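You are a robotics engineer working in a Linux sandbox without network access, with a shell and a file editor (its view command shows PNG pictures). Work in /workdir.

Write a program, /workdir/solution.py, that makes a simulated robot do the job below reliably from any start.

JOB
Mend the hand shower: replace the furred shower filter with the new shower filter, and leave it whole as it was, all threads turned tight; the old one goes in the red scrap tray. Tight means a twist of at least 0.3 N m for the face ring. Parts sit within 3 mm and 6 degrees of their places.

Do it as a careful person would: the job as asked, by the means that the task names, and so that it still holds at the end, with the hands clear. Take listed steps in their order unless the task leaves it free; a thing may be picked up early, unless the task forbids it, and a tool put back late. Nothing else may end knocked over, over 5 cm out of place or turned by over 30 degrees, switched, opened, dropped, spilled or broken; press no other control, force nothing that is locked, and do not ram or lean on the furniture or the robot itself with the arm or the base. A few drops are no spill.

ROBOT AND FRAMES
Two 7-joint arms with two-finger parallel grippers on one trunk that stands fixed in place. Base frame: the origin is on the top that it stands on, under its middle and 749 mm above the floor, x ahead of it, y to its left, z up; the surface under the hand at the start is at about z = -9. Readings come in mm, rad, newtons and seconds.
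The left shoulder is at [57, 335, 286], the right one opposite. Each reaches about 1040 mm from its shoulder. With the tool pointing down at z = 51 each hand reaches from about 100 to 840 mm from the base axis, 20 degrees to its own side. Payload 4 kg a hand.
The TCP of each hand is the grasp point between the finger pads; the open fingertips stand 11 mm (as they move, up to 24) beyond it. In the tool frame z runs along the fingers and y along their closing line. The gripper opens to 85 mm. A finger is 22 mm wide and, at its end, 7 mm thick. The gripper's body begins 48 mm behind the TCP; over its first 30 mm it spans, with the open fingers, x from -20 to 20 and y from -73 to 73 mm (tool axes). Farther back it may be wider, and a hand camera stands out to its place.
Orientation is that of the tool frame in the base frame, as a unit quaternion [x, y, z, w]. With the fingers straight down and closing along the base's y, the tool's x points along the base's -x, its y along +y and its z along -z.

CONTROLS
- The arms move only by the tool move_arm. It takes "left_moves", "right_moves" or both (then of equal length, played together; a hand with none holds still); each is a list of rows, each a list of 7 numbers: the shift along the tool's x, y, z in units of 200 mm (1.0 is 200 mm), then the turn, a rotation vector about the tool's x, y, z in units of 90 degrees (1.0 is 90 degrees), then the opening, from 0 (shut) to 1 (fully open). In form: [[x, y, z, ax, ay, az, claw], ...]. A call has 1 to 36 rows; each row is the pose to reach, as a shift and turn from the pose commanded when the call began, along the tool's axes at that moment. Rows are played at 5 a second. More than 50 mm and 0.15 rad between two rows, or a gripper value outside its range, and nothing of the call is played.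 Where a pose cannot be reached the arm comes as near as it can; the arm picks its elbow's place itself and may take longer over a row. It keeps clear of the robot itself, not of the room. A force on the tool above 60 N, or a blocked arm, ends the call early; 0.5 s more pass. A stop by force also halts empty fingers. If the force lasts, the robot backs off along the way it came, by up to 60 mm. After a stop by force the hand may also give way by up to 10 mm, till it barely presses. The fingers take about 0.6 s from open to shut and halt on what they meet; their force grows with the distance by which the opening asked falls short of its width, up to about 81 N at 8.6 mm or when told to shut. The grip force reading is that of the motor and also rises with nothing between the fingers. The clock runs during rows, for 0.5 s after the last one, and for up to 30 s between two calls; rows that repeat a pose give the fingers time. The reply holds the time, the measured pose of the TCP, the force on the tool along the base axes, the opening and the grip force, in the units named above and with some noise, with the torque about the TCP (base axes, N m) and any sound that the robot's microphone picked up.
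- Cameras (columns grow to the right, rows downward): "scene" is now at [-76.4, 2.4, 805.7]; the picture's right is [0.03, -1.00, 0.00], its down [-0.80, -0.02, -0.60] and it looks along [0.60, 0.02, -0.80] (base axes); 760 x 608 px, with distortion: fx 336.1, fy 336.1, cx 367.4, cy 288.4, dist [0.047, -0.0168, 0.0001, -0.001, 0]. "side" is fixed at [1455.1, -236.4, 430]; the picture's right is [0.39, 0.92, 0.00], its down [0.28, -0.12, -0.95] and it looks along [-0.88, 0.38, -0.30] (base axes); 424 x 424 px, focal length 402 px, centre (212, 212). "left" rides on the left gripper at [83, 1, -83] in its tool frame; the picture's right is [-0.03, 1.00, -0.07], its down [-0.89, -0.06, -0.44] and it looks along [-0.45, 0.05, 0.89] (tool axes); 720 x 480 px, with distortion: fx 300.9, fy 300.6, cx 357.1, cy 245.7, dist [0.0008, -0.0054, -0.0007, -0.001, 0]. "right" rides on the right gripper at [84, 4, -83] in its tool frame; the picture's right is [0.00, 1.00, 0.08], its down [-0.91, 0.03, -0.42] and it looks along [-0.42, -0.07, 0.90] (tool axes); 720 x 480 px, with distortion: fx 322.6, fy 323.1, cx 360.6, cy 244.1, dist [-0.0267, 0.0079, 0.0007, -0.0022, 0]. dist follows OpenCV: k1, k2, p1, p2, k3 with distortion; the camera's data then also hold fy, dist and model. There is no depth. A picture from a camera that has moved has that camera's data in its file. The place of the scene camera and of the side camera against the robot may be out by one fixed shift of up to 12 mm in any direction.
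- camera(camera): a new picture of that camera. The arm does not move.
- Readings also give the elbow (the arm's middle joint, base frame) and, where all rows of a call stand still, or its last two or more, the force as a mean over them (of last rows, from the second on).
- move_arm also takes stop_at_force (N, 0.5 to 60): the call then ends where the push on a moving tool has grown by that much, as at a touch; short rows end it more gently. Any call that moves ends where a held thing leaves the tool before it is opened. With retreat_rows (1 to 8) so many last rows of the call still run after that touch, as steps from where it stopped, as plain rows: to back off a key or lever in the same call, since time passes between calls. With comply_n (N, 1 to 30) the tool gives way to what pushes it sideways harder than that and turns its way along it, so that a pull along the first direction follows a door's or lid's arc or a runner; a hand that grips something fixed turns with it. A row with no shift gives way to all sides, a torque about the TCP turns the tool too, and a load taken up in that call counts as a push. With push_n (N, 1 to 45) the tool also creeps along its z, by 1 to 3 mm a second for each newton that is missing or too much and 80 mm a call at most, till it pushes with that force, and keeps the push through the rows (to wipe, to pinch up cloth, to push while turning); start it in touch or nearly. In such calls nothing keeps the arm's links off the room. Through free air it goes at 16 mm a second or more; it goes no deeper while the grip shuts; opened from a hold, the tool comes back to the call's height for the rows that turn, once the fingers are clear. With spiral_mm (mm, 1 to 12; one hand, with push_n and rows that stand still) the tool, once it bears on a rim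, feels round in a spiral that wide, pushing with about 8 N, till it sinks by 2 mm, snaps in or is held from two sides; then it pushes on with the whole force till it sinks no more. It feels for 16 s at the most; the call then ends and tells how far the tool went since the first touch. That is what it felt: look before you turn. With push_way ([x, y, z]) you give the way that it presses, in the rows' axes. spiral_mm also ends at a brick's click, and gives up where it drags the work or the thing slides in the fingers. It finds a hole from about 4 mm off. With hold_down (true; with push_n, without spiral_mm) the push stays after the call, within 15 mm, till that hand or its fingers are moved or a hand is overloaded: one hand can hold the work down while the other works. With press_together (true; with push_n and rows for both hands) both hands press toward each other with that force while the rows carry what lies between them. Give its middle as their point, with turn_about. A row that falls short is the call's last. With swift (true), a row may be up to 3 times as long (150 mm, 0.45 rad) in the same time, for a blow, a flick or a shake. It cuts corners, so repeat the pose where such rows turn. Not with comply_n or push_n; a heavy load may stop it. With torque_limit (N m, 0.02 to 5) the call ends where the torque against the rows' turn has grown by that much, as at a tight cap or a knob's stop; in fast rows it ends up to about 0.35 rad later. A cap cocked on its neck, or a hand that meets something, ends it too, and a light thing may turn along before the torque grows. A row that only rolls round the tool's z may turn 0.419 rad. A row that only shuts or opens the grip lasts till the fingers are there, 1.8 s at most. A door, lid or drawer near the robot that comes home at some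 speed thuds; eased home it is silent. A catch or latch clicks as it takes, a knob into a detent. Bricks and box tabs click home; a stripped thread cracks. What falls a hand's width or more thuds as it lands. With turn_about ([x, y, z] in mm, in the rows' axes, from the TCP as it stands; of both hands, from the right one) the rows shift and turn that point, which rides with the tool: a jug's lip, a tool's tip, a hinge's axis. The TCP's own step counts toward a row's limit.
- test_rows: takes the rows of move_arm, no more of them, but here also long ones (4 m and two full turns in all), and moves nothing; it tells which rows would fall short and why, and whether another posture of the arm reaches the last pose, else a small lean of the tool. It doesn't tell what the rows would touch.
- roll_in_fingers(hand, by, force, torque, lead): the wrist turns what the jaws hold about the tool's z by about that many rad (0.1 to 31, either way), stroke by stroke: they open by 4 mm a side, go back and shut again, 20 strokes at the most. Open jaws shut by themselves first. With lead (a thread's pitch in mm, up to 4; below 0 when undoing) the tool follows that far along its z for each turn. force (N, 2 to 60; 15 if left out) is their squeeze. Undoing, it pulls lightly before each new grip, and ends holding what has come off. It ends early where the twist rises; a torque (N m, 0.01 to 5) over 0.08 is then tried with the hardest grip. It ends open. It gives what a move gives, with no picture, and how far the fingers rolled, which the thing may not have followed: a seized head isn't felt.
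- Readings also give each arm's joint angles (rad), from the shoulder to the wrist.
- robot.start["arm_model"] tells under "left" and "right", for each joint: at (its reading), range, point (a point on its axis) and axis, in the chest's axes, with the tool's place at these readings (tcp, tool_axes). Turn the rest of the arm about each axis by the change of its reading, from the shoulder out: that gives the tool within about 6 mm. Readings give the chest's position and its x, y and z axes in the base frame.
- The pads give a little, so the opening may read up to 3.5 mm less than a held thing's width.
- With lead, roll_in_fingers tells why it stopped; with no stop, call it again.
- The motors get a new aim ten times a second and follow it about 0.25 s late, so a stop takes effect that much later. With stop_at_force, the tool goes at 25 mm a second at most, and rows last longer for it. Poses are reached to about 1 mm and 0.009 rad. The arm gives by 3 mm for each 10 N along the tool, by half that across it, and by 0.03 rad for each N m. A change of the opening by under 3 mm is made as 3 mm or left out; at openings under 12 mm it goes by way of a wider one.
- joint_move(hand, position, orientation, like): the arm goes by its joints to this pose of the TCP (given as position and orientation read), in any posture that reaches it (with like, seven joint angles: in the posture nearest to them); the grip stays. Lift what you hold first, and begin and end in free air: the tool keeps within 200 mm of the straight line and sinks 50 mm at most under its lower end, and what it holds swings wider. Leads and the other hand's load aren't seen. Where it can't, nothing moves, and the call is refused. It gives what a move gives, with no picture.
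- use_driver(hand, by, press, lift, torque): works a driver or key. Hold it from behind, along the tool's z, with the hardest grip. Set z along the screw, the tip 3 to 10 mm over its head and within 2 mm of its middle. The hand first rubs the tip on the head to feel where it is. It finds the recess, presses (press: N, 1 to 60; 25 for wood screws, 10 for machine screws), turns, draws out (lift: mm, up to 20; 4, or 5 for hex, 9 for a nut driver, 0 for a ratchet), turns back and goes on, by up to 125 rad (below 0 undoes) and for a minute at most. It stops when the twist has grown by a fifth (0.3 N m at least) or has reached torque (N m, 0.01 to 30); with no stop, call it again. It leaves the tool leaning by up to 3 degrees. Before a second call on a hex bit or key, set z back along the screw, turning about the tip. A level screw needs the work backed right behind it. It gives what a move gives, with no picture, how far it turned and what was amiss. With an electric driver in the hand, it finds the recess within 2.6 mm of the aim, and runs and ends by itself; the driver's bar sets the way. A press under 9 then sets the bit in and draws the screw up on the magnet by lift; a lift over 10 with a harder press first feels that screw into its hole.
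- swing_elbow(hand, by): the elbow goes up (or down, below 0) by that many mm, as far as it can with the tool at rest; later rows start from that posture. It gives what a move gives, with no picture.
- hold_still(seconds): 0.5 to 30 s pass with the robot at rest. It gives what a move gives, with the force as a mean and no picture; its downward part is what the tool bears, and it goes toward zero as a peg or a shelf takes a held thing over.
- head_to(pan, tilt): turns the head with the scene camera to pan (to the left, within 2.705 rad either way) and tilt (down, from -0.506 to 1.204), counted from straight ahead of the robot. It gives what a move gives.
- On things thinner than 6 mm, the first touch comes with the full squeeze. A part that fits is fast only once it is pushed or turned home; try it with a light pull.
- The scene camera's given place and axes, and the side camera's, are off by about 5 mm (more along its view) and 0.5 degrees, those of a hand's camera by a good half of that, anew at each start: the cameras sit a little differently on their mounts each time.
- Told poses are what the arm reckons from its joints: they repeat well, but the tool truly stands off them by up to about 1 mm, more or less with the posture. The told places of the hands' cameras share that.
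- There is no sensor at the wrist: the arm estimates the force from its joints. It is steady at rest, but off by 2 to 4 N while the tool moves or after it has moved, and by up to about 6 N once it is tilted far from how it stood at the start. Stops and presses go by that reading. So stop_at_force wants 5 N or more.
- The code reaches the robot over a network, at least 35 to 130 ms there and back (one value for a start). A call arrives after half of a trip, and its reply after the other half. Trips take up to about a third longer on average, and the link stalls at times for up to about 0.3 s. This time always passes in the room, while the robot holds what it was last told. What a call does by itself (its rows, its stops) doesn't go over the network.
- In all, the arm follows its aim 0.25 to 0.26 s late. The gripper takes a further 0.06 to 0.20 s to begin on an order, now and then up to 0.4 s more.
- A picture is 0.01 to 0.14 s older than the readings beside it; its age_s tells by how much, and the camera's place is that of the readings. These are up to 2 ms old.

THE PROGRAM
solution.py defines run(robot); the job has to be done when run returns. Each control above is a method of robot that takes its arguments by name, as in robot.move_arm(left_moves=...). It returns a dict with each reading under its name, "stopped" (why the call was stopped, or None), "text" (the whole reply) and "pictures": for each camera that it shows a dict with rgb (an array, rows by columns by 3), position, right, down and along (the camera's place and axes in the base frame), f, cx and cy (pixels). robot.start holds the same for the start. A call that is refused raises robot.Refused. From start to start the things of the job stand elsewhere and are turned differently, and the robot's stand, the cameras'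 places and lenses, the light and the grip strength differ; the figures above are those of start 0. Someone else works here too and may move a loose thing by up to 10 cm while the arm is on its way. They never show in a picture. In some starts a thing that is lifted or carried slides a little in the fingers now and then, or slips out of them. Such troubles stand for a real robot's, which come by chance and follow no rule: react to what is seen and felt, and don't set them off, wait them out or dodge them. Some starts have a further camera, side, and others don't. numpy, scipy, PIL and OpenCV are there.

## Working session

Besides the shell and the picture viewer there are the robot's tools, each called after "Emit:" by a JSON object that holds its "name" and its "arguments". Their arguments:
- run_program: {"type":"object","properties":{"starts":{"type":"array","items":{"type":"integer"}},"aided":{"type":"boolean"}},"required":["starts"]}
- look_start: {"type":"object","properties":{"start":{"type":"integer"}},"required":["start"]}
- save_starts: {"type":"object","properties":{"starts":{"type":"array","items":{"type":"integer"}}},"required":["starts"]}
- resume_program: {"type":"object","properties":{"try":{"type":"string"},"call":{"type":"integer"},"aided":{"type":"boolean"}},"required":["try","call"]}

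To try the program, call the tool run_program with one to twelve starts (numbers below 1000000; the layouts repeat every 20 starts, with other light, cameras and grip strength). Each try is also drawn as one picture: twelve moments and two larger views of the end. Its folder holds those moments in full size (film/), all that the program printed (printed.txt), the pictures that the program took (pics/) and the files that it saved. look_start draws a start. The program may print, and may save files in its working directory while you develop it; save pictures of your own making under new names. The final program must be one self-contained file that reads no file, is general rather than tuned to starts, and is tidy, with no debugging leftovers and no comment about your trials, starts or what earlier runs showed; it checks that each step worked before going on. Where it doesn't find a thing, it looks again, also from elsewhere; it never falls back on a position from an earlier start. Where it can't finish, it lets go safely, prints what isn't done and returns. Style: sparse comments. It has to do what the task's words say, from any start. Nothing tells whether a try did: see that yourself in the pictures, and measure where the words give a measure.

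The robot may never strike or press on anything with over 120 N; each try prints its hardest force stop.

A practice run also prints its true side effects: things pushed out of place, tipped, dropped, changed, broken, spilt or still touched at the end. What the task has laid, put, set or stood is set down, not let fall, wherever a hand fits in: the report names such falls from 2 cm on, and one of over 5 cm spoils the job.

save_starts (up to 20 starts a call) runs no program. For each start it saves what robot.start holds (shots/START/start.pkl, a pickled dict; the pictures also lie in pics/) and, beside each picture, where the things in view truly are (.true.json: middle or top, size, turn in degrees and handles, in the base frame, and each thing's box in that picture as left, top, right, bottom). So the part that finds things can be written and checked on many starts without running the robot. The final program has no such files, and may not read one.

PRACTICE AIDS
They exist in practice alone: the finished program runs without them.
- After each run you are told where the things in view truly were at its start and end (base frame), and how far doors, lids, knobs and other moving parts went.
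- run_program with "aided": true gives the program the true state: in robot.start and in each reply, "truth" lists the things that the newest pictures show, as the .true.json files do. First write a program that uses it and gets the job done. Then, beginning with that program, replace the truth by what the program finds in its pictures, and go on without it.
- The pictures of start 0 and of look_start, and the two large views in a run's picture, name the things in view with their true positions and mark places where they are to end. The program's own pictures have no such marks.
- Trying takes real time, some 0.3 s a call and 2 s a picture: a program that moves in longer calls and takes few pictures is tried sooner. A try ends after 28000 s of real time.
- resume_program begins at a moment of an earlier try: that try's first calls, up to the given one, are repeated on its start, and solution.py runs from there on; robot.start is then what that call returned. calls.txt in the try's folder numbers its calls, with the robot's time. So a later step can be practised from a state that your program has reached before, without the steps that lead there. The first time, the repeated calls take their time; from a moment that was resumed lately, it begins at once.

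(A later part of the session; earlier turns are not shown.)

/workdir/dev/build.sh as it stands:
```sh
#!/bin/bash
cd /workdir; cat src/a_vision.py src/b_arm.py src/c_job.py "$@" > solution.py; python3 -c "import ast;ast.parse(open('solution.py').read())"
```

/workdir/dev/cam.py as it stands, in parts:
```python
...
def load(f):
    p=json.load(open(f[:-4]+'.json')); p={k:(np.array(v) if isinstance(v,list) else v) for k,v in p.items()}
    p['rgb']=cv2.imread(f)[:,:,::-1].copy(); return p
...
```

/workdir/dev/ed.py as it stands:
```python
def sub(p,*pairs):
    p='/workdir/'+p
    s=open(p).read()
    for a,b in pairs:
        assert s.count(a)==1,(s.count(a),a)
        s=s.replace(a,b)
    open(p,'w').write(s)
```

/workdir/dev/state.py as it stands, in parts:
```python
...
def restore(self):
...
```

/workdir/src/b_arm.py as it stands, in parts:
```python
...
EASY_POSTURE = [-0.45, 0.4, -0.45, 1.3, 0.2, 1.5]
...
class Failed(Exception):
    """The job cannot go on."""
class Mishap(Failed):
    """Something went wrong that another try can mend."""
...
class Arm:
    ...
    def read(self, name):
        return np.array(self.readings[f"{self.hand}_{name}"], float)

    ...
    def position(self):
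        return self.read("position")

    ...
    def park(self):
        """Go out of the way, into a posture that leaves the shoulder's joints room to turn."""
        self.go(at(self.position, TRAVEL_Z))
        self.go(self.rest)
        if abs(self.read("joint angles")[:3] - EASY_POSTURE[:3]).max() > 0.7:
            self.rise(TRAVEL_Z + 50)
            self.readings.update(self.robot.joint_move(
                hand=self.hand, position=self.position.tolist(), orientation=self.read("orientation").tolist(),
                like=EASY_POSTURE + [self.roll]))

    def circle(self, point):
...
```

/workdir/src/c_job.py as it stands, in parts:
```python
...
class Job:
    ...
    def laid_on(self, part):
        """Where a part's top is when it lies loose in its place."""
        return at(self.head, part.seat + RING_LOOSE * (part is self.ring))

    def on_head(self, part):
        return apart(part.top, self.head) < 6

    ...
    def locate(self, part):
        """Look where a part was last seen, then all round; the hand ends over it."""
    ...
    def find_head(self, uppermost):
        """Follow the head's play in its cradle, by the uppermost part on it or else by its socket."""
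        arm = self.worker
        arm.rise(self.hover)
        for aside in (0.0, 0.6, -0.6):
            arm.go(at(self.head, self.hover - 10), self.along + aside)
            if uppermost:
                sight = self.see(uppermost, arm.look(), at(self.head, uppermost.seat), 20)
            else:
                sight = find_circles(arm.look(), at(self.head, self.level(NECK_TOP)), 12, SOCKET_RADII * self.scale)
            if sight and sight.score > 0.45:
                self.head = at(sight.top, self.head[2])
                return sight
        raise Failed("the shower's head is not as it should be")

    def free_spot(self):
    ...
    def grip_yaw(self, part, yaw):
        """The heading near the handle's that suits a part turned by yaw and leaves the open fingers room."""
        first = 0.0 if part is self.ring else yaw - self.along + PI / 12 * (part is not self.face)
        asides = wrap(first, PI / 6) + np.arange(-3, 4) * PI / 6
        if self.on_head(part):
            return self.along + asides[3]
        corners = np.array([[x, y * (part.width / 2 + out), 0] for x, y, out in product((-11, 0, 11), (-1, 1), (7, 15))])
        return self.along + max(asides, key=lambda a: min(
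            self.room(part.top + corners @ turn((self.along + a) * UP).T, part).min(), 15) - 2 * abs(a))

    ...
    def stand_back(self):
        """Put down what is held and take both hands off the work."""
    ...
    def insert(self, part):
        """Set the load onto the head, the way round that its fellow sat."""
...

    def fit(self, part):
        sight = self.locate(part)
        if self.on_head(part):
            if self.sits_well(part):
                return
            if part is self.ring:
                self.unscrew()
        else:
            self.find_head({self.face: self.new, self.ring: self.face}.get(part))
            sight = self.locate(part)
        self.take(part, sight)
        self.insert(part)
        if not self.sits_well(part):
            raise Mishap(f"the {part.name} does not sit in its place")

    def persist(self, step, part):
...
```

View /workdir/runs/039_start63/film.png

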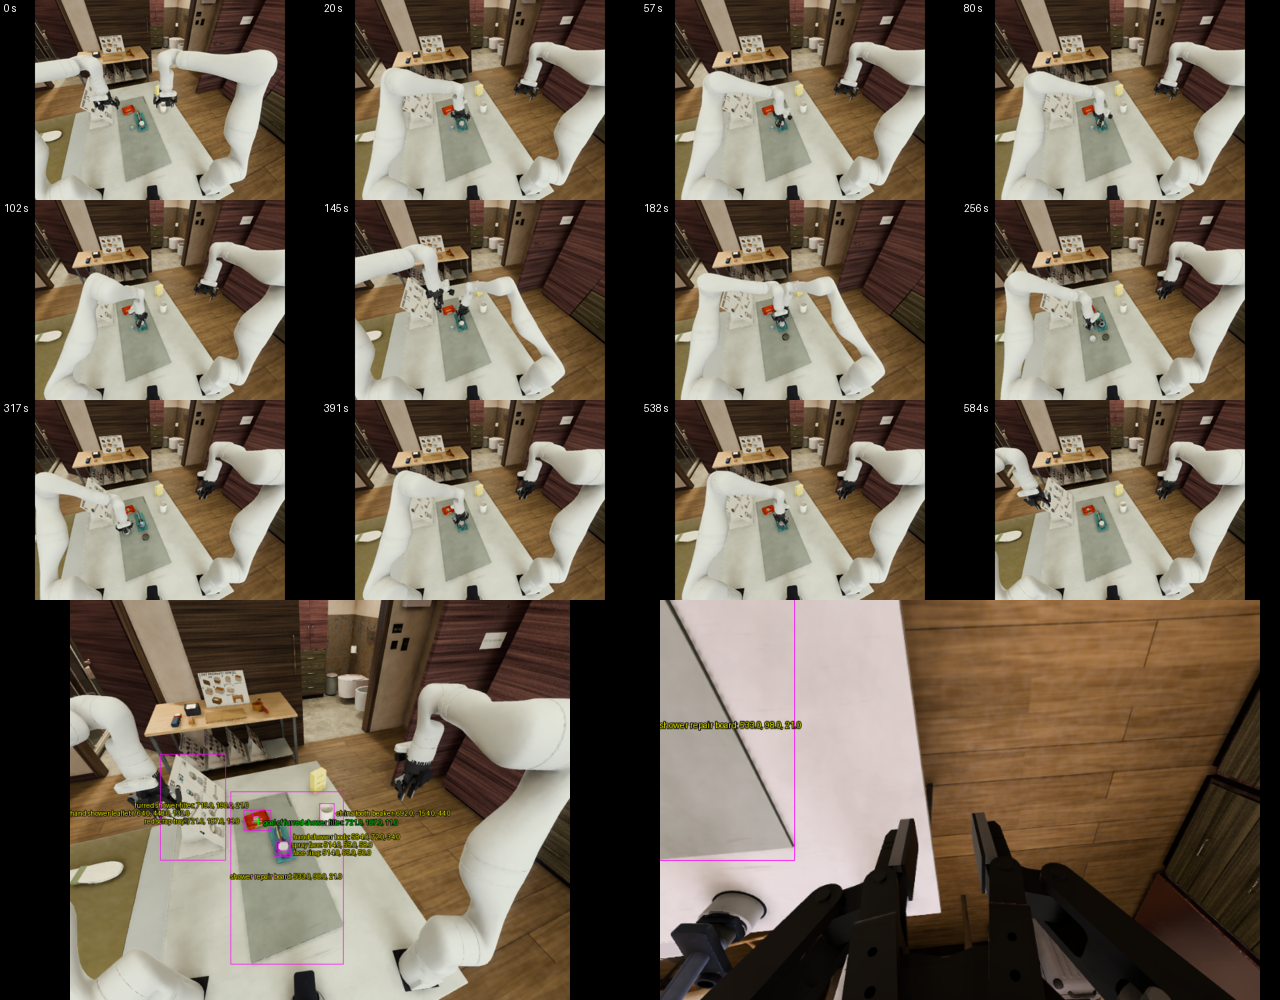

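```bash
cd /workdir; awk '/> screw_on/{f=1} f' runs/039_start53/log.txt | awk '{$1=$1};1' | cut -c1-150 | sed -n '38,160p' | awk 'NR<28 || NR%6==0 || NR>100'
```

```text
#310 move r t431.1 [472.8 -94.1 66.9] [105.6 -0.1 -0.1] F[-1.0 0.0 1.0] Tz0.03 op70.0 gf0.0 q[0.7 0.7 0.4 1.7 -0.3 0.8 -1.5] el[265 -149 606]
#311 move r t435.9 [473.2 -94.0 67.1] [-101.1 -0.2 0.0] F[-1.8 -0.6 0.6] Tz0.04 op70.0 gf0.1 q[0.3 0.7 -0.4 1.7 0.4 0.8 0.5] el[330 -260 601]
#312 move r t437.2 [472.6 -94.1 67.8] [-77.9 -0.1 0.1] F[-0.8 -0.8 0.2] Tz0.04 op70.0 gf0.1 q[0.2 0.7 -0.5 1.7 0.5 0.8 0.9] el[339 -276 596]
#313 camera right [453.9, -16.5, 147.1]
= see spray face view [472.9, -93.9, 67.5] 6 -> S([473.5, -94.2, 67.4] yaw -11.9 tilt 0.5 sc 1.00)
#314 move r t438.5 [472.7 -94.0 68.0] [-77.9 -0.1 0.1] F[-0.7 -0.8 0.1] Tz0.04 op70.0 gf0.1 q[0.2 0.7 -0.5 1.7 0.5 0.8 0.9] el[339 -276 596]
#315 move r t439.5 [474.0 -94.3 67.7] [-77.9 -0.1 0.1] F[-1.3 -0.3 0.2] Tz0.03 op70.0 gf0.1 q[0.2 0.8 -0.5 1.7 0.5 0.8 0.9] el[340 -276 596]
#316 move r t440.5 [474.0 -94.3 67.8] [-77.9 -0.1 0.1] F[-1.1 -0.1 0.3] Tz0.03 op70.0 gf0.0 q[0.2 0.8 -0.5 1.7 0.5 0.8 0.9] el[340 -276 596]
#317 move r t441.4 [472.8 -94.2 66.9] [-77.9 0.5 -0.3] F[-0.2 -0.5 0.4] Tz0.05 op70.0 gf0.1 q[0.2 0.8 -0.5 1.7 0.5 0.8 0.9] el[341 -279 595]
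#318 move r t443.0 [472.8 -94.2 67.0] [-77.9 0.5 -0.1] F[-0.5 -0.6 0.7] Tz0.03 op56.1 gf31.3 q[0.2 0.8 -0.5 1.7 0.5 0.8 0.9] el[341 -279 595]
#319 move r t443.7 [472.8 -94.2 67.0] [-77.9 0.5 -0.1] F[-0.5 -0.6 0.8] Tz0.04 op56.1 gf31.0 q[0.2 0.8 -0.5 1.7 0.5 0.8 0.9] el[341 -279 595]
#320 move r t448.9 [472.7 -94.0 65.7] [104.3 -0.2 -0.0] F[-1.7 -1.4 -0.4] Tz0.02 op56.1 gf31.4 q[0.8 0.7 0.4 1.7 -0.3 0.8 -1.5] el[264 -147 605]
> grip_ring 1.55 0.50 20
#321 move r t450.5 [472.7 -94.1 65.7] [104.3 -0.3 -0.0] F[-1.7 -0.5 -0.4] Tz-0.01 op69.4 gf0.1 q[0.7 0.7 0.4 1.7 -0.3 0.8 -1.5] el[265 -148 605]
#322 move r t455.2 [474.1 -94.5 67.4] [-101.8 -0.1 -0.1] F[-0.9 -0.6 1.2] Tz-0.02 op69.4 gf0.1 q[0.3 0.7 -0.4 1.7 0.4 0.8 0.5] el[331 -261 601]
#323 move r t456.6 [473.5 -93.8 67.2] [-79.3 -0.2 -0.0] F[-0.6 -0.3 1.1] Tz0.09 op69.4 gf0.0 q[0.2 0.8 -0.5 1.7 0.5 0.8 0.8] el[340 -276 595]
#324 camera right [456.2, -15.8, 146.8]
= see spray face view [473.5, -94.2, 67.5] 6 -> S([473.2, -94.3, 67.5] yaw -11.9 tilt 0.5 sc 1.00)
#325 move r t457.9 [473.7 -93.7 67.4] [-79.3 -0.2 -0.0] F[-0.6 -0.3 1.3] Tz0.09 op69.4 gf0.1 q[0.2 0.8 -0.5 1.7 0.5 0.8 0.8] el[340 -276 595]
#326 move r t458.8 [473.6 -93.7 67.4] [-79.3 -0.2 -0.0] F[-0.6 -0.3 1.2] Tz0.09 op69.4 gf0.1 q[0.2 0.8 -0.5 1.7 0.5 0.8 0.8] el[340 -276 595]
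#327 move r t459.8 [472.2 -94.6 67.5] [-79.3 0.3 0.2] F[-0.6 0.3 1.2] Tz0.0 op69.4 gf0.1 q[0.2 0.7 -0.5 1.7 0.5 0.8 0.8] el[339 -279 596]
#328 move r t460.7 [473.6 -94.8 67.3] [-79.3 0.3 0.2] F[-1.0 0.5 0.6] Tz0.03 op69.4 gf0.1 q[0.2 0.7 -0.5 1.7 0.5 0.8 0.8] el[340 -279 596]
#329 move r t462.3 [473.7 -94.7 67.5] [-79.4 0.0 -0.5] F[-0.7 -0.7 1.1] Tz0.0 op56.4 gf24.4 q[0.2 0.8 -0.5 1.7 0.5 0.8 0.8] el[342 -278 594]
#330 move r t463.1 [473.7 -94.7 67.5] [-79.4 0.0 -0.5] F[-1.3 -1.2 3.7] Tz0.01 op56.4 gf24.2 q[0.2 0.8 -0.5 1.7 0.5 0.8 0.8] el[342 -278 594]
#331 move r t464.8 [473.1 -94.7 67.0] [-114.6 -0.2 -0.4] F[-1.3 -1.9 1.4] Tz-0.19 op56.1 gf23.8 q[0.3 0.7 -0.3 1.7 0.3 0.8 0.4] el[325 -253 603] stopp
> pull_tight
> grip_ring 0.00 0.00 55
#334 camera right [528.7, -36.0, 147.3]
#339 move r t473.1 [473.0 -93.8 67.4] [-135.3 0.1 -0.1] F[-0.8 -1.3 1.7] Tz-0.07 op56.4 gf32.5 q[0.4 0.7 -0.2 1.7 0.2 0.7 0.1] el[314 -237 608]
#345 move r t478.8 [473.0 -93.7 67.4] [-136.1 0.1 -0.1] F[-1.0 0.1 3.3] Tz0.16 op56.4 gf32.2 q[0.4 0.7 -0.2 1.7 0.2 0.7 0.1] el[314 -237 608]
#351 move r t484.6 [473.0 -93.8 67.4] [-137.9 0.2 -0.2] F[-1.6 0.9 3.1] Tz0.15 op56.4 gf32.8 q[0.4 0.7 -0.2 1.7 0.2 0.7 0.0] el[313 -235 608]
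#357 move r t490.4 [473.0 -93.7 67.4] [-138.9 0.0 -0.1] F[-1.9 -0.1 3.8] Tz0.39 op56.4 gf33.0 q[0.4 0.7 -0.2 1.7 0.2 0.7 0.0] el[313 -234 608]
#363 move r t496.1 [472.9 -93.8 67.3] [-139.8 0.0 0.0] F[-1.3 0.6 3.8] Tz0.53 op56.1 gf32.6 q[0.4 0.7 -0.2 1.7 0.2 0.7 0.0] el[312 -233 608]
#369 move r t501.9 [472.5 -94.1 67.3] [-140.8 0.0 -0.1] F[-1.7 0.8 3.2] Tz0.59 op56.1 gf39.9 q[0.4 0.7 -0.2 1.7 0.2 0.7 0.0] el[312 -233 609]
#375 move r t507.6 [472.3 -94.4 67.1] [-142.7 -0.2 -0.2] F[-3.4 1.8 3.6] Tz0.51 op56.1 gf39.6 q[0.4 0.7 -0.2 1.7 0.2 0.7 -0.0] el[312 -232 609]
#381 move r t513.4 [472.5 -94.4 67.0] [-144.3 0.0 -0.1] F[-1.6 1.5 2.6] Tz0.52 op55.8 gf38.9 q[0.4 0.7 -0.2 1.7 0.2 0.7 -0.0] el[311 -231 609]
#387 move r t519.2 [472.4 -94.5 67.0] [-145.1 -0.1 -0.1] F[-3.6 1.9 0.6] Tz0.75 op55.8 gf38.4 q[0.4 0.7 -0.2 1.7 0.2 0.7 -0.0] el[311 -230 609]
< pull_tight True
#395 move r t528.0 [472.4 -94.0 105.0] [-147.2 -0.1 -0.1] F[0.0 -1.2 -0.2] Tz-0.05 op67.7 gf0.1 q[0.4 0.6 -0.2 1.7 0.1 0.8 -0.1] el[291 -239 626]
< find_head S([472.7, -95.0, 67.7] yaw -14.6 tilt 0.4 sc 1.00)
> press face ring 48.05 7
#398 move r t533.4 [472.1 -94.6 95.2] [-11.9 0.1 0.1] F[-0.5 -1.2 -0.6] Tz0.05 op67.7 gf0.0 q[0.0 0.8 -0.8 1.7 0.7 0.9 1.8] el[357 -326 584]
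#399 move r t534.8 [472.3 -94.8 95.2] [-11.9 0.1 0.1] F[-0.8 -1.0 -0.6] Tz0.03 op49.0 gf0.0 q[0.0 0.8 -0.8 1.7 0.7 0.9 1.8] el[357 -326 584]
#400 move r t535.8 [472.3 -94.6 94.1] [-11.9 0.1 0.1] F[-0.6 -1.1 -0.8] Tz-0.02 op49.0 gf0.0 q[0.0 0.8 -0.8 1.7 0.7 0.9 1.8] el[358 -326 583]
#401 move r t536.7 [473.2 -94.8 93.3] [-11.9 0.1 0.1] F[-0.6 -1.3 0.0] Tz0.04 op49.0 gf0.0 q[0.0 0.8 -0.8 1.7 0.7 0.9 1.8] el[358 -326 583]
#402 move r t537.7 [472.2 -95.8 93.1] [-11.9 0.1 0.1] F[-0.6 -0.9 0.2] Tz0.01 op49.0 gf0.1 q[0.0 0.8 -0.8 1.7 0.7 0.9 1.8] el[358 -327 583]
#403 move r t538.6 [473.2 -94.9 93.8] [-12.3 -0.3 -0.2] F[-0.2 -0.1 -0.1] Tz-0.03 op49.0 gf0.0 q[0.0 0.8 -0.8 1.7 0.7 0.9 1.8] el[357 -324 584]
#404 move r t541.9 [472.5 -94.8 79.9] [-12.3 -0.3 -0.2] F[-0.8 -1.3 1.7] Tz0.09 op49.0 gf0.0 q[0.1 0.8 -0.8 1.7 0.7 0.9 1.8] el[363 -321 578] stopped 
#405 move r t542.8 [472.8 -95.4 95.2] [-12.3 -0.3 -0.2] F[-1.5 0.2 -1.6] Tz0.07 op49.0 gf0.0 q[0.0 0.8 -0.8 1.7 0.7 1.0 1.8] el[356 -325 585]
< press -0.33
< sits_well True
> stand_back
#406 move r t543.8 [472.5 -95.4 105.8] [-12.3 -0.3 -0.2] F[-0.3 0.6 0.0] Tz-0.02 op49.0 gf0.0 q[0.0 0.8 -0.8 1.7 0.7 1.0 1.9] el[351 -327 589]
> release_handle
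#407 move r t545.7 [472.3 -95.9 320.4] [-12.2 0.1 -0.0] F[-0.3 -0.7 -0.8] Tz0.09 op49.0 gf0.1 q[-0.0 0.6 -0.9 1.3 0.4 1.5 2.1] el[277 -341 646]
#408 move r t548.1 [499.8 -399.7 318.9] [-12.2 0.0 0.1] F[-1.2 -0.3 0.6] Tz0.08 op49.0 gf0.0 q[-0.8 0.5 -1.0 1.4 0.4 1.5 2.7] el[195 -472 658]
```

```bash
cd /workdir && cat > dev/tight.py <<'EOF'
import sys,glob,re
for d in sorted(glob.glob(f'runs/{sys.argv[1]}_start*')):
    L=open(d+'/log.txt').read().split('\n')
    out=[];cur=None
    for l in L:
        if '> pull_tight' in l: cur=[]
        elif '< pull_tight' in l:
            v=[(cur[i]+cur[i+1])/2 for i in range(0,len(cur)-1,2)]
            out.append(f"n{len(v)-1} slack {v[0]:.2f} end {v[-1]:.2f} {l.split()[-1]}");cur=None
        elif cur is not None and ' hold ' in l: cur.append(float(re.search(r'Tz(\S+)',l).group(1)))
    print(d,out)
EOF
python3 dev/tight.py 039; python3 dev/tight.py 018
```

```text
runs/039_start52 ['n6 slack -0.20 end 0.67 True']
runs/039_start53 ['n17 slack -0.07 end 0.80 True']
runs/039_start54 ['n3 slack 0.14 end 1.13 True']
runs/039_start55 ['n4 slack 0.14 end 1.22 True']
runs/039_start56 ['n5 slack -0.10 end 0.94 True']
runs/039_start57 ['n8 slack 0.11 end 1.44 True']
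runs/039_start58 ['n4 slack -0.07 end 0.98 True']
runs/039_start59 ['n3 slack -0.20 end 0.91 True']
runs/039_start60 ['n5 slack 0.01 end 1.02 True']
runs/039_start61 ['n5 slack 0.01 end 1.12 True']
runs/039_start62 ['n5 slack 0.05 end 1.02 True']
runs/039_start63 ['n6 slack -0.06 end 0.92 True', 'n11 slack -0.01 end 1.07 True']
runs/018_start40 []
runs/018_start41 ['n19 slack 0.07 end 0.93 True']
runs/018_start42 ['n9 slack 0.17 end 1.06 True']
runs/018_start43 ['n11 slack -0.11 end 0.82 True']
runs/018_start44 ['n10 slack -0.17 end 0.78 True']
runs/018_start45 ['n11 slack 0.10 end 1.42 True', 'n10 slack 0.14 end 1.50 True']
runs/018_start46 ['n5 slack 0.09 end 1.15 True', 'n7 slack 0.19 end 1.10 True']
runs/018_start47 ['n8 slack -0.01 end 1.04 True', 'n5 slack -0.07 end 1.02 True']
runs/018_start48 ['n13 slack -0.10 end 1.24 True']
runs/018_start49 ['n4 slack 0.20 end 1.30 True']
runs/018_start50 ['n4 slack 0.07 end 1.10 True']
runs/018_start51 ['n12 slack 0.10 end 1.27 True']
```

```bash
cd /workdir && cat dev/x4.py dev/state.py dev/x3.py dev/show.sh; head -c 600 /tmp/st.py; tail -3 runs/030_start40/calls.txt runs/031_start41/calls.txt 2>/dev/null | cut -c1-200; ls runs | tail -45 | tr '\n' ' '
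```

```text
def run(robot):
    import pickle
    job = Job(robot); restore(job); arm = job.worker
    names = {job.old: 'furred shower filter', job.new: 'new shower filter', job.face: 'spray face', job.ring: 'face ring'}
    job.handle_held = False; arm.asked = 85
    arm.look()
    for n, t in KNOWN[np.argmin([apart(k["hand shower body"], _ST["truth"]["hand shower body"]) for k in KNOWN])].items(): _ST["truth"].setdefault(n, np.array(t))
    for p in job.parts: p.top, p.lost = _ST['truth'][names[p]][:3] + p.height / 2 * UP, False
    for p in PARTS(job):
        t0 = _ST['truth'][names[p]]
        p.lost = p.fell = True; p.top = p.top + [20, -15, 0]
        try: job.persist(job.locate, p)
        except Exception as e: print(repr(e)[:150]); job.stand_back()
        print(p.name, t0, '->', _ST['truth'][names[p]], _ST['n'])
import sys,base64,glob,pickle
# step-name part-name runs...  -> restore() that picks the state by the arms' place
states=[]
for r in sys.argv[3:]:
    for f in sorted(glob.glob(f'/workdir/runs/{r}/state_*.pkl'),key=lambda f:int(f.split('_')[-1][:-4])):
        st=pickle.load(open(f,'rb'))
        if st['step']==(sys.argv[1],sys.argv[2]):
            n=f.split('_')[-1][:-4]
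            import re
            L=open(f'/workdir/runs/{r}/log.txt').read()
            t=[float(b) for a,b in re.findall(r'#(\d+) \w+ \w t([\d.]+)',L) if int(a)<=int(n)][-1]
            states.append((t,st)); print(r,n,t,file=sys.stderr); break
b=base64.b64encode(pickle.dumps(states)).decode()
print(f'''

def restore(self):
    import pickle, base64
    self.worker.readings.update(self.robot.hold_still(seconds=0.5))
    [self.robot.camera(camera=c) for c in ("scene", "left", "right")]; st = min(pickle.loads(base64.b64decode("{b}")), key=lambda s: apart(s[1]["head"] + 72 * unit(s[1]["along"]), _ST["truth"]["hand shower body"]))[1]
    self.tray = Sight(**st.pop('tray'))
    for p, v in zip(self.parts, st.pop('parts')): vars(p).update(v)
    for a, v in zip(self.arms, st.pop('arms')): a.asked, a.mount, a.stiffness = v
    if st.pop('hand') == 'right': self.worker, self.helper = self.helper, self.worker
    self.first = st.pop('step'); vars(self).update(st)
''')

def run(robot):
    import os, pickle
    rng = np.random.default_rng(int.from_bytes(os.urandom(4), 'little'))
    job = Job(robot); restore(job); arm = job.worker
    names = {job.old: 'furred shower filter', job.new: 'new shower filter', job.face: 'spray face', job.ring: 'face ring'}
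    cases = []
    job.locate(job.new)
    ways = rng.permutation([-1.9, -0.7, 0.5, 1.7])
    for part, way in zip([job.old, *rng.permutation([job.new, job.face, job.ring])], ways):
        try:
            for _ in range(3):
                job.take(part, job.look_over(part, part.top))
                if job.handle_held:
                    job.carry(job.beside_head(-75, 0, 0), job.along); job.release_handle()
                d = rng.uniform(15, 40 + part.width / 2)
                p = job.head + d * unit(job.along + PI + way + rng.uniform(-.3, .3))
                job.carry(p, job.along)
                arm.load = None
                arm.fingers(arm.opening + 12)
                job.robot.hold_still(seconds=1.5)
                arm.asked = 85; arm.rise(job.board + 140); shots = []
                for roll in np.sign(arm.roll) * np.array([2.1, 0.7, -0.7, -2.1]):
                    arm.go(at(p, job.board + 140), spin=arm.side * (arm.roll - roll)); shots.append(arm.look().picture)
                t = _ST['truth'][names[part]]
                cases.append(dict(name=names[part], near=p, shots=shots, truth=dict(_ST['truth']), mount=arm.mount, head=job.head, along=job.along, board=job.board, scale=job.scale))
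                print(part.name, f'd {d:.0f} moved {apart(t, p):.0f} z {t[2] - job.board:.0f} tilt {t[4]}', end='; ')
                part.top = at(t, job.board + part.height)
                if t[4] > 3 or t[2] - job.board > 12: break
        except Exception as e: print(part.name, repr(e)[:60]); job.stand_back()
    pickle.dump(cases, open('drops.pkl', 'wb'))
#!/bin/bash
# run from to
awk -v a="#$2" -v b="#$3" '$1==a{p=1} p{print} $1==b{exit}' /workdir/runs/$1/log.txt | sed 's/ q\[.*\] el\[[^]]*\]//; s/^ *//; s/ t[0-9.]* \[/ [/; s/stopped in row \([0-9]*\) ([a-z ]*): \(.\{22\}\).*/STOP \1 \2/' | cut -c1-170


def restore(self):
    import pickle, base64
    self.worker.readings.update(self.robot.hold_still(seconds=0.5))
    [self.robot.camera(camera=c) for c in ("scene", "left", "right")]; st = min(pickle.loads(base64.b64decode("gASVZRsAAAAAAABdlChHQGjmZmZmZmZ9lCiMBWJvYXJklIwWbnVtcHkuX2NvcmUubXVsdGlhcnJheZSMBnNjYWxhcpSTlIwFbnVtcHmUjAVkdHlwZZSTlIwCZjiUiYiHlFKUKEsDjAE8lE5OTkr/////Sv////9LAHSUYkMIAMFCYjCr4r+UhpRSlIwFc2NhbGWUaAVoC0MIqYjNR36p7j+UhpRSlIwEaGVhZJRoA4wMX3JlY29uc3RydWN0lJOUaAaMB25kYXJyYXmUk5RLAIWUQwFilIeUUpQoSwFLA4WUaAiMAmY4lImIh5RSlChLA2gMTk5OSv////9K/////0sAdJRiiUMYIBj928AbgEDM4YZSH78eQA017_start27 018_start40 018_start41 018_start42 018_start43 018_start44 018_start45 018_start46 018_start47 018_start48 018_start49 018_start50 018_start51 019_start40 020_start46 021_start40 022_start46 023_start2 024_start47 025_start40 026_start24 027_start14 028_start42 029_start42 030_start40 031_start41 032_start42 033_start45 034_start47 035_start47 036_start47 037_start42 038_start45 039_start52 039_start53 039_start54 039_start55 039_start56 039_start57 039_start58 039_start59 039_start60 039_start61 039_start62 039_start63 
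```

```bash
cd /workdir && cut -c1-900 /tmp/st.py | tail -8; cat runs/030_start40/printed.txt runs/031_start41/printed.txt; echo; tail -n 2 runs/030_start40/calls.txt | cut -c1-120; tail -n 2 runs/031_start41/calls.txt | cut -c1-120
```

```text
    self.tray = Sight(**st.pop('tray'))
    for p, v in zip(self.parts, st.pop('parts')): vars(p).update(v)
    for a, v in zip(self.arms, st.pop('arms')): a.asked, a.mount, a.stiffness = v
    if st.pop('hand') == 'right': self.worker, self.helper = self.helper, self.worker
    self.first = st.pop('step'); vars(self).update(st)

PARTS = lambda j: [p for p in j.parts if apart(p.top, j.head) < 210]
KNOWN = [{'new shower filter': [353.0, 1316.0, -729.0, 66.0, 180.0], 'spray face': [377.0, 168.0, 33.0, -109.0, 55.0], 'face ring': [246.0, 211.0, 16.0, 98.0, 180.0], 'furred shower filter': [330.0, 59.0, 22.0, -179.0, 90.0], 'hand shower body': [291.0, 117.0, 36.0, -122.0, 0.0], 'shower repair board': [349.0, 136.0, 23.0, -122.0, 0.0], 'red scrap tray': [274.0, -106.0, 19.0, 154.0, 0.0], 'sparkling water bottle': [641.0, 52.0, 100.0, -127.0, 0.0], 'hand shower leaflet': [458.0, -241.0, 133.0, -119.0, 0.0]}, {'new shower filter': [366.0, 112.0, 9.0, 150.0, 0.0], 'spray face': [520.0, 79.0, 20.0, 95.0, 102.0], 'face ring': [563.0, 91.0, 6.0, 112.0, 180.0], 'hand shower body': [587.0, 17.0, 25.0, 7.0, 0.0], 'shower repair board': [538.0, 48.0, 12.0, 7.0, 0.0], 'red scrap tray': [736.0, 142.0, 10.0, -30.0, 0.0], 'shampoo dispenser bottle': [234.0, -332.0, 56.0, -19.0, 0.0], 'bin liner roll'
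furred filter d 53 moved 27 z 13 tilt 90.0; face ring d 26 moved 71 z 7 tilt 180.0; new filter Mishap('the new filter is no longer where it was seen')
spray face d 51 moved 53 z 21 tilt 102.0; furred filter d 19 moved 105 z 14 tilt 90.0; new filter d 40 moved 83 z 11 tilt 0.0; new filter d 37 moved 1099 z -737 tilt 180.0; face ring d 20 moved 69 z 8 tilt 180.0; spray face d 42 moved 17 z 25 tilt 55.0; 
244 360.7 s move_arm
245 360.8 s camera
284 464.2 s move_arm
285 464.3 s camera
```

```bash
cd /workdir && dev/build.sh /tmp/st.py dev/x4.py dev/log.py
```

```text
(no output)
```

Emit:
{"name": "resume_program", "arguments": {"try": "030_start40", "call": 245, "aided": true}}

```text
start 40: the program ran to its end; ended at 798 s after 203 calls; force stops 0; side effects: none; picture: runs/040_start40/film.png
truly, at the start (base frame, mm): new shower filter middle [373.0, 60.0, 9.0], turned 153.0 degrees; spray face middle [515.0, 8.0, 49.0], turned 7.0 degrees; face ring middle [515.0, 8.0, 41.0], turned 7.0 degrees; red scrap tray top [736.0, 142.0, 3.0], turned -30.0 degrees; hand shower body middle [586.0, 17.0, 25.0], turned 7.0 degrees; bin liner roll middle [448.0, 354.0, 76.0], turned 131.0 degrees; shower repair board middle [538.0, 48.0, 12.0], turned 7.0 degrees; shampoo dispenser bottle middle [234.0, -332.0, 56.0], turned -19.0 degrees
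truly, at the end (base frame, mm): new shower filter middle [366.0, 112.0, 9.0], turned 150.0 degrees; spray face middle [334.0, -65.0, 7.0], turned 53.0 degrees; face ring middle [405.0, -3.0, 6.0], turned 3.0 degrees; furred shower filter middle [319.0, 37.0, 9.0], turned -40.0 degrees; red scrap tray top [736.0, 142.0, 3.0], turned -30.0 degrees; shower repair board middle [538.0, 48.0, 12.0], turned 7.0 degrees; hand shower body middle [587.0, 17.0, 25.0], turned 7.0 degrees; bin liner roll middle [448.0, 354.0, 76.0], turned 131.0 degrees; red scrap tray middle [736.0, 142.0, 10.0], turned -30.0 degrees; shampoo dispenser bottle middle [234.0, -332.0, 56.0], turned -19.0 degrees
face ring [563.  91.   6. 112. 180.] -> [405.  -3.   6.   3.   0.] 97
spray face [494.  75.   7.  44. 180.] -> [334. -65.   7.  53.   0.] 155
furred filter [494. -59.  12.  11.  90.] -> [319.  37.   9. -40.   0.] 191
new filter [366. 112.   9. 150.   0.] -> [366. 112.   9. 150.   0.] 203
```

Emit:
{"name": "resume_program", "arguments": {"try": "031_start41", "call": 285, "aided": true}}

```text
start 41: the program ran to its end; ended at 836 s after 161 calls; force stops 0; side effects: wj shower filter on the floor; picture: runs/041_start41/film.png
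truly, at the start (base frame, mm): new shower filter middle [473.0, 272.0, 19.0], turned -133.0 degrees; spray face middle [331.0, 182.0, 62.0], turned -122.0 degrees; face ring middle [331.0, 182.0, 53.0], turned -122.0 degrees; red scrap tray top [275.0, -106.0, 12.0], turned 154.0 degrees; hand shower body middle [291.0, 117.0, 36.0], turned -122.0 degrees; shower repair board middle [349.0, 136.0, 23.0], turned -122.0 degrees; red scrap tray middle [275.0, -106.0, 19.0], turned 154.0 degrees; hand shower leaflet middle [458.0, -241.0, 133.0], turned -119.0 degrees; sparkling water bottle middle [641.0, 52.0, 100.0], turned -127.0 degrees
truly, at the end (base frame, mm): new shower filter middle [353.0, 1316.0, -729.0], turned 66.0 degrees; spray face middle [459.0, 192.0, 17.0], turned -172.0 degrees; face ring middle [389.0, 275.0, 16.0], turned -101.0 degrees; furred shower filter middle [475.0, 275.0, 19.0], turned -116.0 degrees; red scrap tray top [274.0, -106.0, 12.0], turned 154.0 degrees; shower repair board middle [349.0, 136.0, 23.0], turned -122.0 degrees; hand shower body middle [291.0, 117.0, 36.0], turned -122.0 degrees; sparkling water bottle middle [641.0, 52.0, 100.0], turned -127.0 degrees; hand shower leaflet middle [458.0, -241.0, 133.0], turned -119.0 degrees; red scrap tray middle [274.0, -106.0, 19.0], turned 154.0 degrees
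face ring [246. 211.  16.  98. 180.] -> [ 389.  275.   16. -101.    0.] 90
spray face [ 377.  168.   33. -109.   55.] -> [ 459.  192.   17. -172.    0.] 126
furred filter [ 330.   59.   23. -179.   90.] -> [ 475.  275.   19. -116.  180.] 161
```

```bash
cd /workdir && dev/build.sh && (python3 -m pyflakes solution.py 2>&1 | head); awk 'length>120{print FILENAME": "FNR": "length}' solution.py; python3 - <<'EOF'
import ast,re,collections
src=open('solution.py').read(); t=ast.parse(src)
names=collections.Counter(re.findall(r'[A-Za-z_]\w*',src))
for n in ast.walk(t):
    if isinstance(n,(ast.FunctionDef,ast.ClassDef)) and names[n.name]<2: print('unused def',n.name)
    if isinstance(n,ast.Name) and isinstance(n.ctx,ast.Store) and names[n.id]<2: print('unused name',n.id)
    if isinstance(n,ast.alias) and names[(n.asname or n.name)]<2: print('unused import',n.name)
    if isinstance(n,ast.Attribute) and isinstance(n.ctx,ast.Store) and names[n.attr]<2: print('unused attr',n.attr)
for f in ast.walk(t):
    if isinstance(f,ast.FunctionDef):
        st={n.id for n in ast.walk(f) if isinstance(n,ast.Name) and isinstance(n.ctx,ast.Store)}|{a.arg for a in f.args.args}
        ld={n.id for n in ast.walk(f) if isinstance(n,ast.Name) and isinstance(n.ctx,ast.Load)}
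        u=st-ld-{'_','self'}
        if u: print(f.name,u)
EOF
grep -c '#' solution.py; grep -n '#' solution.py; echo; grep -l Refused runs/*/log.txt | head; grep -c ' join ' runs/039*/log.txt | tr '\n' ' '
```

```text
python3.13: No module named pyflakes
solution.py: 876: 121
unused def run
9
15:# The shower's shape in mm at scale 1. Heights count from the top of the board.
24:# Rims, the top's first: height over the part's middle, radius, and 1 if on the outside.
644:    # Looking
836:    # Handling
968:    # Fallen parts
985:                # A filter's ends are alike: its top is the upper one, or the one that is easier to lean over.
1018:        # Once it slopes by less than about 0.6 rad, a part sinks onto its foot by itself.
1049:    # The thread
1109:    # The steps

runs/039_start52/log.txt:2 runs/039_start53/log.txt:1 runs/039_start54/log.txt:2 runs/039_start55/log.txt:1 runs/039_start56/log.txt:4 runs/039_start57/log.txt:1 runs/039_start58/log.txt:1 runs/039_start59/log.txt:2 runs/039_start60/log.txt:1 runs/039_start61/log.txt:2 runs/039_start62/log.txt:3 runs/039_start63/log.txt:1 
```

```bash
cd /workdir && python3 - <<'EOF'
import sys; sys.path.insert(0,'dev')
from ed import sub
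sub('src/b_arm.py',("""            self.readings.update(self.robot.joint_move(
                hand=self.hand, position=self.position.tolist(), orientation=self.read("orientation").tolist(),
                like=EASY_POSTURE + [self.roll]))
""","""            with suppress(self.robot.Refused):
                self.readings.update(self.robot.joint_move(
                    hand=self.hand, position=self.position.tolist(), orientation=self.read("orientation").tolist(),
                    like=EASY_POSTURE + [self.roll]))
"""))
sub('src/c_job.py',
("""        corners = np.array([[x, y * (part.width / 2 + out), 0] for x, y, out in product((-11, 0, 11), (-1, 1), (7, 15))])
""","""        corners = np.array([[x, side * (part.width / 2 + out), 0]
                            for x, side, out in product((-11, 0, 11), (-1, 1), (7, 15))])
"""),
("""        raise Failed("the shower's head is not as it should be")
""","""        if uppermost:
            uppermost.lost = uppermost.fell = True
        raise Mishap("the shower's head is not as it should be")
"""),
("""    def fit(self, part):
        sight = self.locate(part)
""","""    def fit(self, part):
        beneath = {self.face: self.new, self.ring: self.face}.get(part)
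        if beneath and (beneath.lost or not self.on_head(beneath)):
            part.lost = part.fell = True
            self.fit(beneath)
        sight = self.locate(part)
"""),
("""            self.find_head({self.face: self.new, self.ring: self.face}.get(part))
""","""            self.find_head(beneath)
"""),
("""        self.insert(part)
        if not self.sits_well""","""        self.insert(part)
        self.stand_back()
        if not self.sits_well"""))
EOF
awk '/> insert face ring/{f=1} f' runs/018_start40/log.txt | sed 's/ q\[.*\] el\[[^]]*\]//; s/^ *//' | cut -c1-140 | tail -32; ls runs/018_start40/*.pkl
```

```text
#259 move l t355.1 [515.9 6.6 70.0] [7.0 0.0 -0.3] F[0.1 -1.1 0.5] Tz0.03 op52.8 gf39.7
T face ring [517, 8, 53, 176, 0]
#260 move l t357.0 [516.5 6.8 66.6] [7.0 0.1 -0.3] F[0.3 -0.9 0.0] Tz0.1 op52.8 gf39.7 stopped in row 7 (left hand): the force on the tool c
T face ring [518, 7, 49, 176, 0]
#261 move l t358.7 [516.5 6.8 66.6] [7.0 0.0 -0.3] F[0.9 -0.8 -0.4] Tz0.1 op52.8 gf39.4 stopped in row 6 (left hand): the force on the tool 
> let_go
#262 move l t360.1 [516.3 7.3 66.4] [7.0 0.0 -0.3] F[0.8 -0.9 -0.5] Tz0.08 op65.1 gf0.0
T spray face [431, 0, 15, 173, 149]
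T face ring [435, 2, 6, -2, 180]
#263 move l t361.4 [515.9 7.3 91.5] [7.0 0.0 -0.3] F[0.4 0.9 -1.3] Tz-0.06 op65.1 gf0.1
> sits_well face ring
> find_head spray face
#264 move l t362.4 [515.7 7.6 95.0] [7.0 0.0 -0.3] F[0.7 0.7 -0.9] Tz0.03 op65.1 gf0.1
#265 move l t363.3 [515.5 6.5 85.7] [7.0 0.2 0.2] F[0.1 0.3 0.1] Tz0.07 op65.1 gf0.0
#266 camera left [435.3, 1.8, 173.6]
T new shower filter [516, 8, 42, 100, 0]
T hand shower body [587, 17, 25, 7, 0]
= see spray face view [515.7, 6.5, 57.7] 20 -> None
#267 move l t365.1 [516.0 6.3 86.1] [41.3 -0.1 -0.0] F[1.7 0.0 0.3] Tz-0.01 op65.1 gf0.1
#268 camera left [451.8, -43.2, 173.4]
= see spray face view [515.7, 6.5, 57.7] 20 -> None
#269 move l t367.7 [516.0 6.5 85.3] [-27.5 0.0 0.1] F[0.5 0.9 1.2] Tz0.06 op65.1 gf0.0
#270 camera left [446.7, 48.6, 172.7]
= see spray face view [515.7, 6.5, 57.7] 20 -> None
! find_head Failed the shower's head is not as it should be
! sits_well Failed the shower's head is not as it should be
! fit Failed the shower's head is not as it should be
> stand_back
#271 move l t368.7 [515.6 6.1 96.1] [-27.4 0.0 0.1] F[1.2 0.0 0.0] Tz0.08 op65.1 gf0.1
> release_handle
#272 move l t370.7 [515.0 6.4 320.3] [-27.5 0.0 0.1] F[1.0 -1.2 0.2] Tz0.0 op65.1 gf0.0
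#273 move l t373.5 [498.7 400.5 317.7] [24.1 0.1 -0.1] F[0.3 -1.3 -0.5] Tz-0.05 op65.1 gf0.1
runs/018_start40/state_105.pkl
runs/018_start40/state_129.pkl
runs/018_start40/state_163.pkl
runs/018_start40/state_206.pkl
runs/018_start40/state_237.pkl
runs/018_start40/state_25.pkl
```

```bash
cd /workdir && python3 - <<'EOF'
import sys; sys.path.insert(0,'dev')
from ed import sub
sub('src/c_job.py',
("""        if uppermost:
            uppermost.lost = uppermost.fell = True
""","""        for part in (uppermost, self.ring):
            if part and self.on_head(part):
                part.lost = part.fell = True
"""),
("""            part.lost = part.fell = True
            self.fit(beneath)
""","""            self.fit(beneath)
"""))
EOF
python3 dev/state.py fit "face ring" 018_start40 > /tmp/st2.py
python3 -c "
import pickle;st=pickle.load(open('runs/018_start40/state_237.pkl','rb'));print(st['parts'][0].keys(), st['scale'])"
cat > dev/x5.py <<'EOF'


def run(robot):
    job = Job(robot); restore(job)
    for p in job.parts:
        p.rims = p.rims * job.scale
        for k in ('width', 'height'): vars(p).pop(k, None)
    job.ring.top = job.laid_on(job.ring); job.worker.asked = 65
    try: job.persist(job.fit, job.ring); print('done')
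    except Failed as e: print(e)
    job.stand_back(); job.worker.park()
EOF
dev/build.sh /tmp/st2.py dev/x5.py dev/log.py
```

```text
dict_keys(['name', 'width', 'height', 'grip_depth', 'seat', 'clear', 'top', 'lost']) 0.9581900980376946018_start40 237 330.9
```

Emit:
{"name": "resume_program", "arguments": {"try": "018_start40", "call": 263, "aided": true}}

```text
start 40: the program ran to its end; ended at 839 s after 287 calls; force stops 0; side effects: none; picture: runs/042_start40/film.png
truly, at the start (base frame, mm): new shower filter middle [373.0, 60.0, 9.0], turned 153.0 degrees; spray face middle [515.0, 8.0, 49.0], turned 7.0 degrees; face ring middle [515.0, 8.0, 41.0], turned 7.0 degrees; red scrap tray top [736.0, 142.0, 3.0], turned -30.0 degrees; hand shower body middle [586.0, 17.0, 25.0], turned 7.0 degrees; bin liner roll middle [448.0, 354.0, 76.0], turned 131.0 degrees; shower repair board middle [538.0, 48.0, 12.0], turned 7.0 degrees; shampoo dispenser bottle middle [234.0, -332.0, 56.0], turned -19.0 degrees
truly, at the end (base frame, mm): new shower filter middle [517.0, 7.0, 42.0], turned 101.0 degrees; spray face middle [516.0, 7.0, 49.0], turned -113.0 degrees; face ring middle [452.0, -13.0, 12.0], turned 1.0 degrees; furred shower filter middle [732.0, 143.0, 13.0], turned 22.0 degrees; red scrap tray top [736.0, 141.0, 3.0], turned -30.0 degrees; bin liner roll middle [448.0, 354.0, 76.0], turned 131.0 degrees; hand shower leaflet middle [814.0, 365.0, 124.0], turned 9.0 degrees; shampoo dispenser bottle middle [234.0, -332.0, 56.0], turned -19.0 degrees
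#20 the shower's head is not as it should be
#133 the face ring does not go into its place
#173 the face ring does not go into its place
#207 the face ring does not go into its place
#241 the face ring does not go into its place
#264 the face ring could not be gripped
#282 the face ring could not be gripped
the face ring could not be gripped
```

```bash
cd /workdir && dev/show.sh 042_start40 20 134 | grep -vE '^#.* (move|hold)' | cut -c1-140 | head -150
```

```text
#20 camera left [445.2, 48.0, 173.1]
= see spray face view [515.3, 6.1, 57.7] 20 -> None
! find_head Mishap the shower's head is not as it should be
! fit Mishap the shower's head is not as it should be
> stand_back
> release_handle
> fit face ring
> fit spray face
> locate spray face
> look_over spray face [515.3, 6.1, 57.7] 10
#23 camera left [435.1, 1.8, 183.6]
= see spray face view [515.3, 6.1, 57.7] 10 -> None
> release_handle
> recover spray face
#26 camera left [435.7, 7.1, 222.7]
#28 camera left [496.8, -71.7, 223.6]
#30 camera left [592.0, -19.1, 223.0]
#32 camera left [543.8, 83.0, 223.5]
> stand_up spray face [431.5, -1.8, 20.2] [-0.5, -0.3, -0.8]
> free_spot
#35 camera left [343.3, 9.8, 317.0]
< free_spot [418.7, 94.8, -0.6]
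T spray face [433, -1, 17, 178, 145]
T face ring [436, 2, 8, -1, 177]
> lift spray face [435.2, 0.4, 26.8]
T spray face [433, 0, 23, 178, 144]
T face ring [436, 2, 11, 0, 169]
T spray face [433, -1, 90, 178, 143]
T face ring [442, -8, 6, 2, 180]
> turn_over spray face
T spray face [484, 1, 296, 153, 171]
T spray face [483, -24, 319, 171, 91]
> let_go
T spray face [482, -22, 319, 173, 91]
T hand shower leaflet [814, 365, 124, 9, 0]
T spray face [419, 95, 97, -153, 7]
> set_aside
> carry [418.7, 94.8, -0.6] -1.57
T spray face [419, 95, 41, -153, 7]
T spray face [418, 97, 43, -153, 7]
> lower
T spray face [419, 96, 9, -153, 7]
> let_go
T spray face [419, 96, 7, -153, 0]
#64 join r [499.7 -399.7 371.4] [-90.2 -0.1 -0.2] F[-0.3 -2.5 1.6] Tz0.03 op54.9 gf0.0
#66 camera left [345.6, 59.8, 223.6]
#68 camera left [404.5, 16.1, 223.7]
#70 camera left [496.2, 72.6, 222.9]
#72 camera left [439.0, 174.2, 223.1]
> look_over spray face [417.9, 95.4, 15.3]
#75 camera left [336.7, 91.1, 182.7]
= see spray face view [417.9, 95.4, 15.3] 25 -> S([418.4, 95.7, 15.3] yaw 26.9 tilt 0.3 sc 1.00)
< look_over S([418.4, 95.7, 15.3] yaw 26.9 tilt 0.3 sc 1.00)
< recover S([418.4, 95.7, 15.3] yaw 26.9 tilt 0.3 sc 1.00)
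< locate S([418.4, 95.7, 15.3] yaw 26.9 tilt 0.3 sc 1.00)
> find_head new filter
#77 camera left [434.3, 0.9, 172.6]
= see new filter view [515.3, 6.1, 52.5] 20 -> S([515.5, 7.2, 52.5] yaw 8.6 tilt 0.0 sc 0.85)
= head [515.5, 7.2, 57.7]
< find_head S([515.5, 7.2, 52.5] yaw 8.6 tilt 0.0 sc 0.85)
> locate spray face
> look_over spray face [418.4, 95.7, 15.3]
#80 camera left [336.9, 91.9, 183.2]
= see spray face view [418.4, 95.7, 15.3] 25 -> S([418.4, 95.5, 15.1] yaw 26.8 tilt 0.5 sc 1.00)
< look_over S([418.4, 95.5, 15.1] yaw 26.8 tilt 0.5 sc 1.00)
< locate S([418.4, 95.5, 15.1] yaw 26.8 tilt 0.5 sc 1.00)
> take spray face S([418.4, 95.5, 15.1] yaw 26.8 tilt 0.5 sc 1.00)
> grip_yaw spray face 0.47
< grip_yaw -0.06
#83 camera left [338.8, 105.5, 115.1]
= see spray face view [418.4, 95.5, 15.1] 5 -> S([418.8, 95.8, 14.4] yaw 26.9 tilt 0.3 sc 1.00)
#85 camera left [338.8, 105.4, 115.3]
= see spray face view [418.8, 95.8, 14.4] 5 -> S([418.6, 95.3, 14.6] yaw 26.9 tilt 0.5 sc 1.00)
> lift spray face [418.6, 95.3, 14.6]
T spray face [419, 96, 12, -153, 0]
> insert spray face
> carry [515.5, 7.2, 57.7] 0.12
T spray face [419, 96, 42, -153, 0]
T spray face [452, 65, 40, -143, 1]
T spray face [453, 66, 70, -143, 0]
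T spray face [516, 8, 69, -143, 0]
#91 camera left [434.2, 2.6, 177.5]
= see spray face view [515.0, 7.2, 77.0] 3.50 -> S([515.1, 7.2, 77.1] yaw -22.9 tilt 0.1 sc 1.00)
= see spray face view [515.0, 7.2, 72.0] 3.50 -> S([515.1, 7.2, 77.1] yaw -22.9 tilt 0.1 sc 1.00)
= see spray face view [515.0, 7.2, 82.0] 3.50 -> S([515.1, 7.2, 77.1] yaw -22.9 tilt 0.1 sc 1.00)
T spray face [516, 8, 66, -113, 0]
T spray face [516, 9, 54, -113, 0]
T spray face [516, 8, 49, -113, 0]
> let_go
> stand_back
> release_handle
> sits_well spray face
> look_over spray face [515.5, 7.2, 57.7]
#101 camera left [434.6, 2.3, 183.3]
= see spray face view [515.5, 7.2, 57.7] 25 -> S([515.4, 6.8, 57.8] yaw 7.0 tilt 0.4 sc 1.00)
< look_over S([515.4, 6.8, 57.8] yaw 7.0 tilt 0.4 sc 1.00)
< sits_well True
> locate face ring
> look_over face ring [431.2, 0.5, 15.0]
#103 camera left [350.0, -3.7, 182.5]
= see face ring view [431.2, 0.5, 15.0] 25 -> S([438.6, -9.1, 15.0] yaw 0.0 tilt 0.0 sc 0.67)
< look_over S([438.6, -9.1, 15.0] yaw 0.0 tilt 0.0 sc 0.67)
< locate S([438.6, -9.1, 15.0] yaw 0.0 tilt 0.0 sc 0.67)
> find_head spray face
#105 camera left [435.5, 3.2, 173.6]
= see spray face view [515.5, 7.2, 57.7] 20 -> S([515.6, 6.8, 57.8] yaw 7.1 tilt 0.2 sc 1.00)
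= head [515.6, 6.8, 57.7]
< find_head S([515.6, 6.8, 57.8] yaw 7.1 tilt 0.2 sc 1.00)
> locate face ring
> look_over face ring [438.6, -9.1, 15.0]
#108 camera left [357.5, -13.0, 182.8]
= see face ring view [438.6, -9.1, 15.0] 25 -> S([439.3, -8.9, 15.0] yaw 0.0 tilt 0.0 sc 0.69)
< look_over S([439.3, -8.9, 15.0] yaw 0.0 tilt 0.0 sc 0.69)
< locate S([439.3, -8.9, 15.0] yaw 0.0 tilt 0.0 sc 0.69)
> take face ring S([439.3, -8.9, 15.0] yaw 0.0 tilt 0.0 sc 0.69)
> grip_yaw face ring 0.00
< grip_yaw 0.12
#111 camera left [358.7, -13.9, 110.8]
= see face ring view [439.3, -8.9, 15.0] 5 -> S([436.7, -9.0, 15.0] yaw 0.0 tilt 0.0 sc 0.71)
#116 camera left [356.0, -13.4, 111.3]
T face ring [442, -7, 6, 2, 180]
= see face ring view [436.7, -9.0, 15.0] 5 -> S([436.7, -8.2, 15.0] yaw 0.0 tilt 0.0 sc 0.66)
> lift face ring [436.7, -8.2, 15.0]
T face ring [442, -8, 13, 2, 180]
> insert face ring
> carry [515.6, 6.8, 57.7] 0.12
T face ring [442, -7, 40, 2, 180]
T face ring [445, -7, 40, 2, 180]
T face ring [445, -7, 74, 2, 180]
T face ring [522, 8, 74, 2, 180]
#122 camera left [434.8, 2.3, 179.3]
T face ring [521, 9, 74, 2, 180]
= see face ring view [516.2, 7.4, 83.3] 3.50 -> S([514.9, 7.5, 83.3] yaw 0.0 tilt 0.0 sc 0.64)
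= see face ring view [516.2, 7.4, 78.3] 3.50 -> S([517.3, 7.6, 78.3] yaw 0.0 tilt 0.0 sc 0.61)
= see face ring view [516.2, 7.4, 88.3] 3.50 -> S([512.3, 8.2, 88.3] yaw 0.0 tilt 0.0 sc 0.51)
T face ring [522, 7, 72, 2, 180]
T face ring [521, 8, 65, 2, 180]
T spray face [515, 8, 49, -115, 0]
T spray face [516, 8, 49, -113, 0]
! insert Mishap the face ring does not go into its place
! fit Mishap the face ring does not go into its place
> stand_back
> set_aside
> carry [439.3, -8.9, 15.0] 0.13
```

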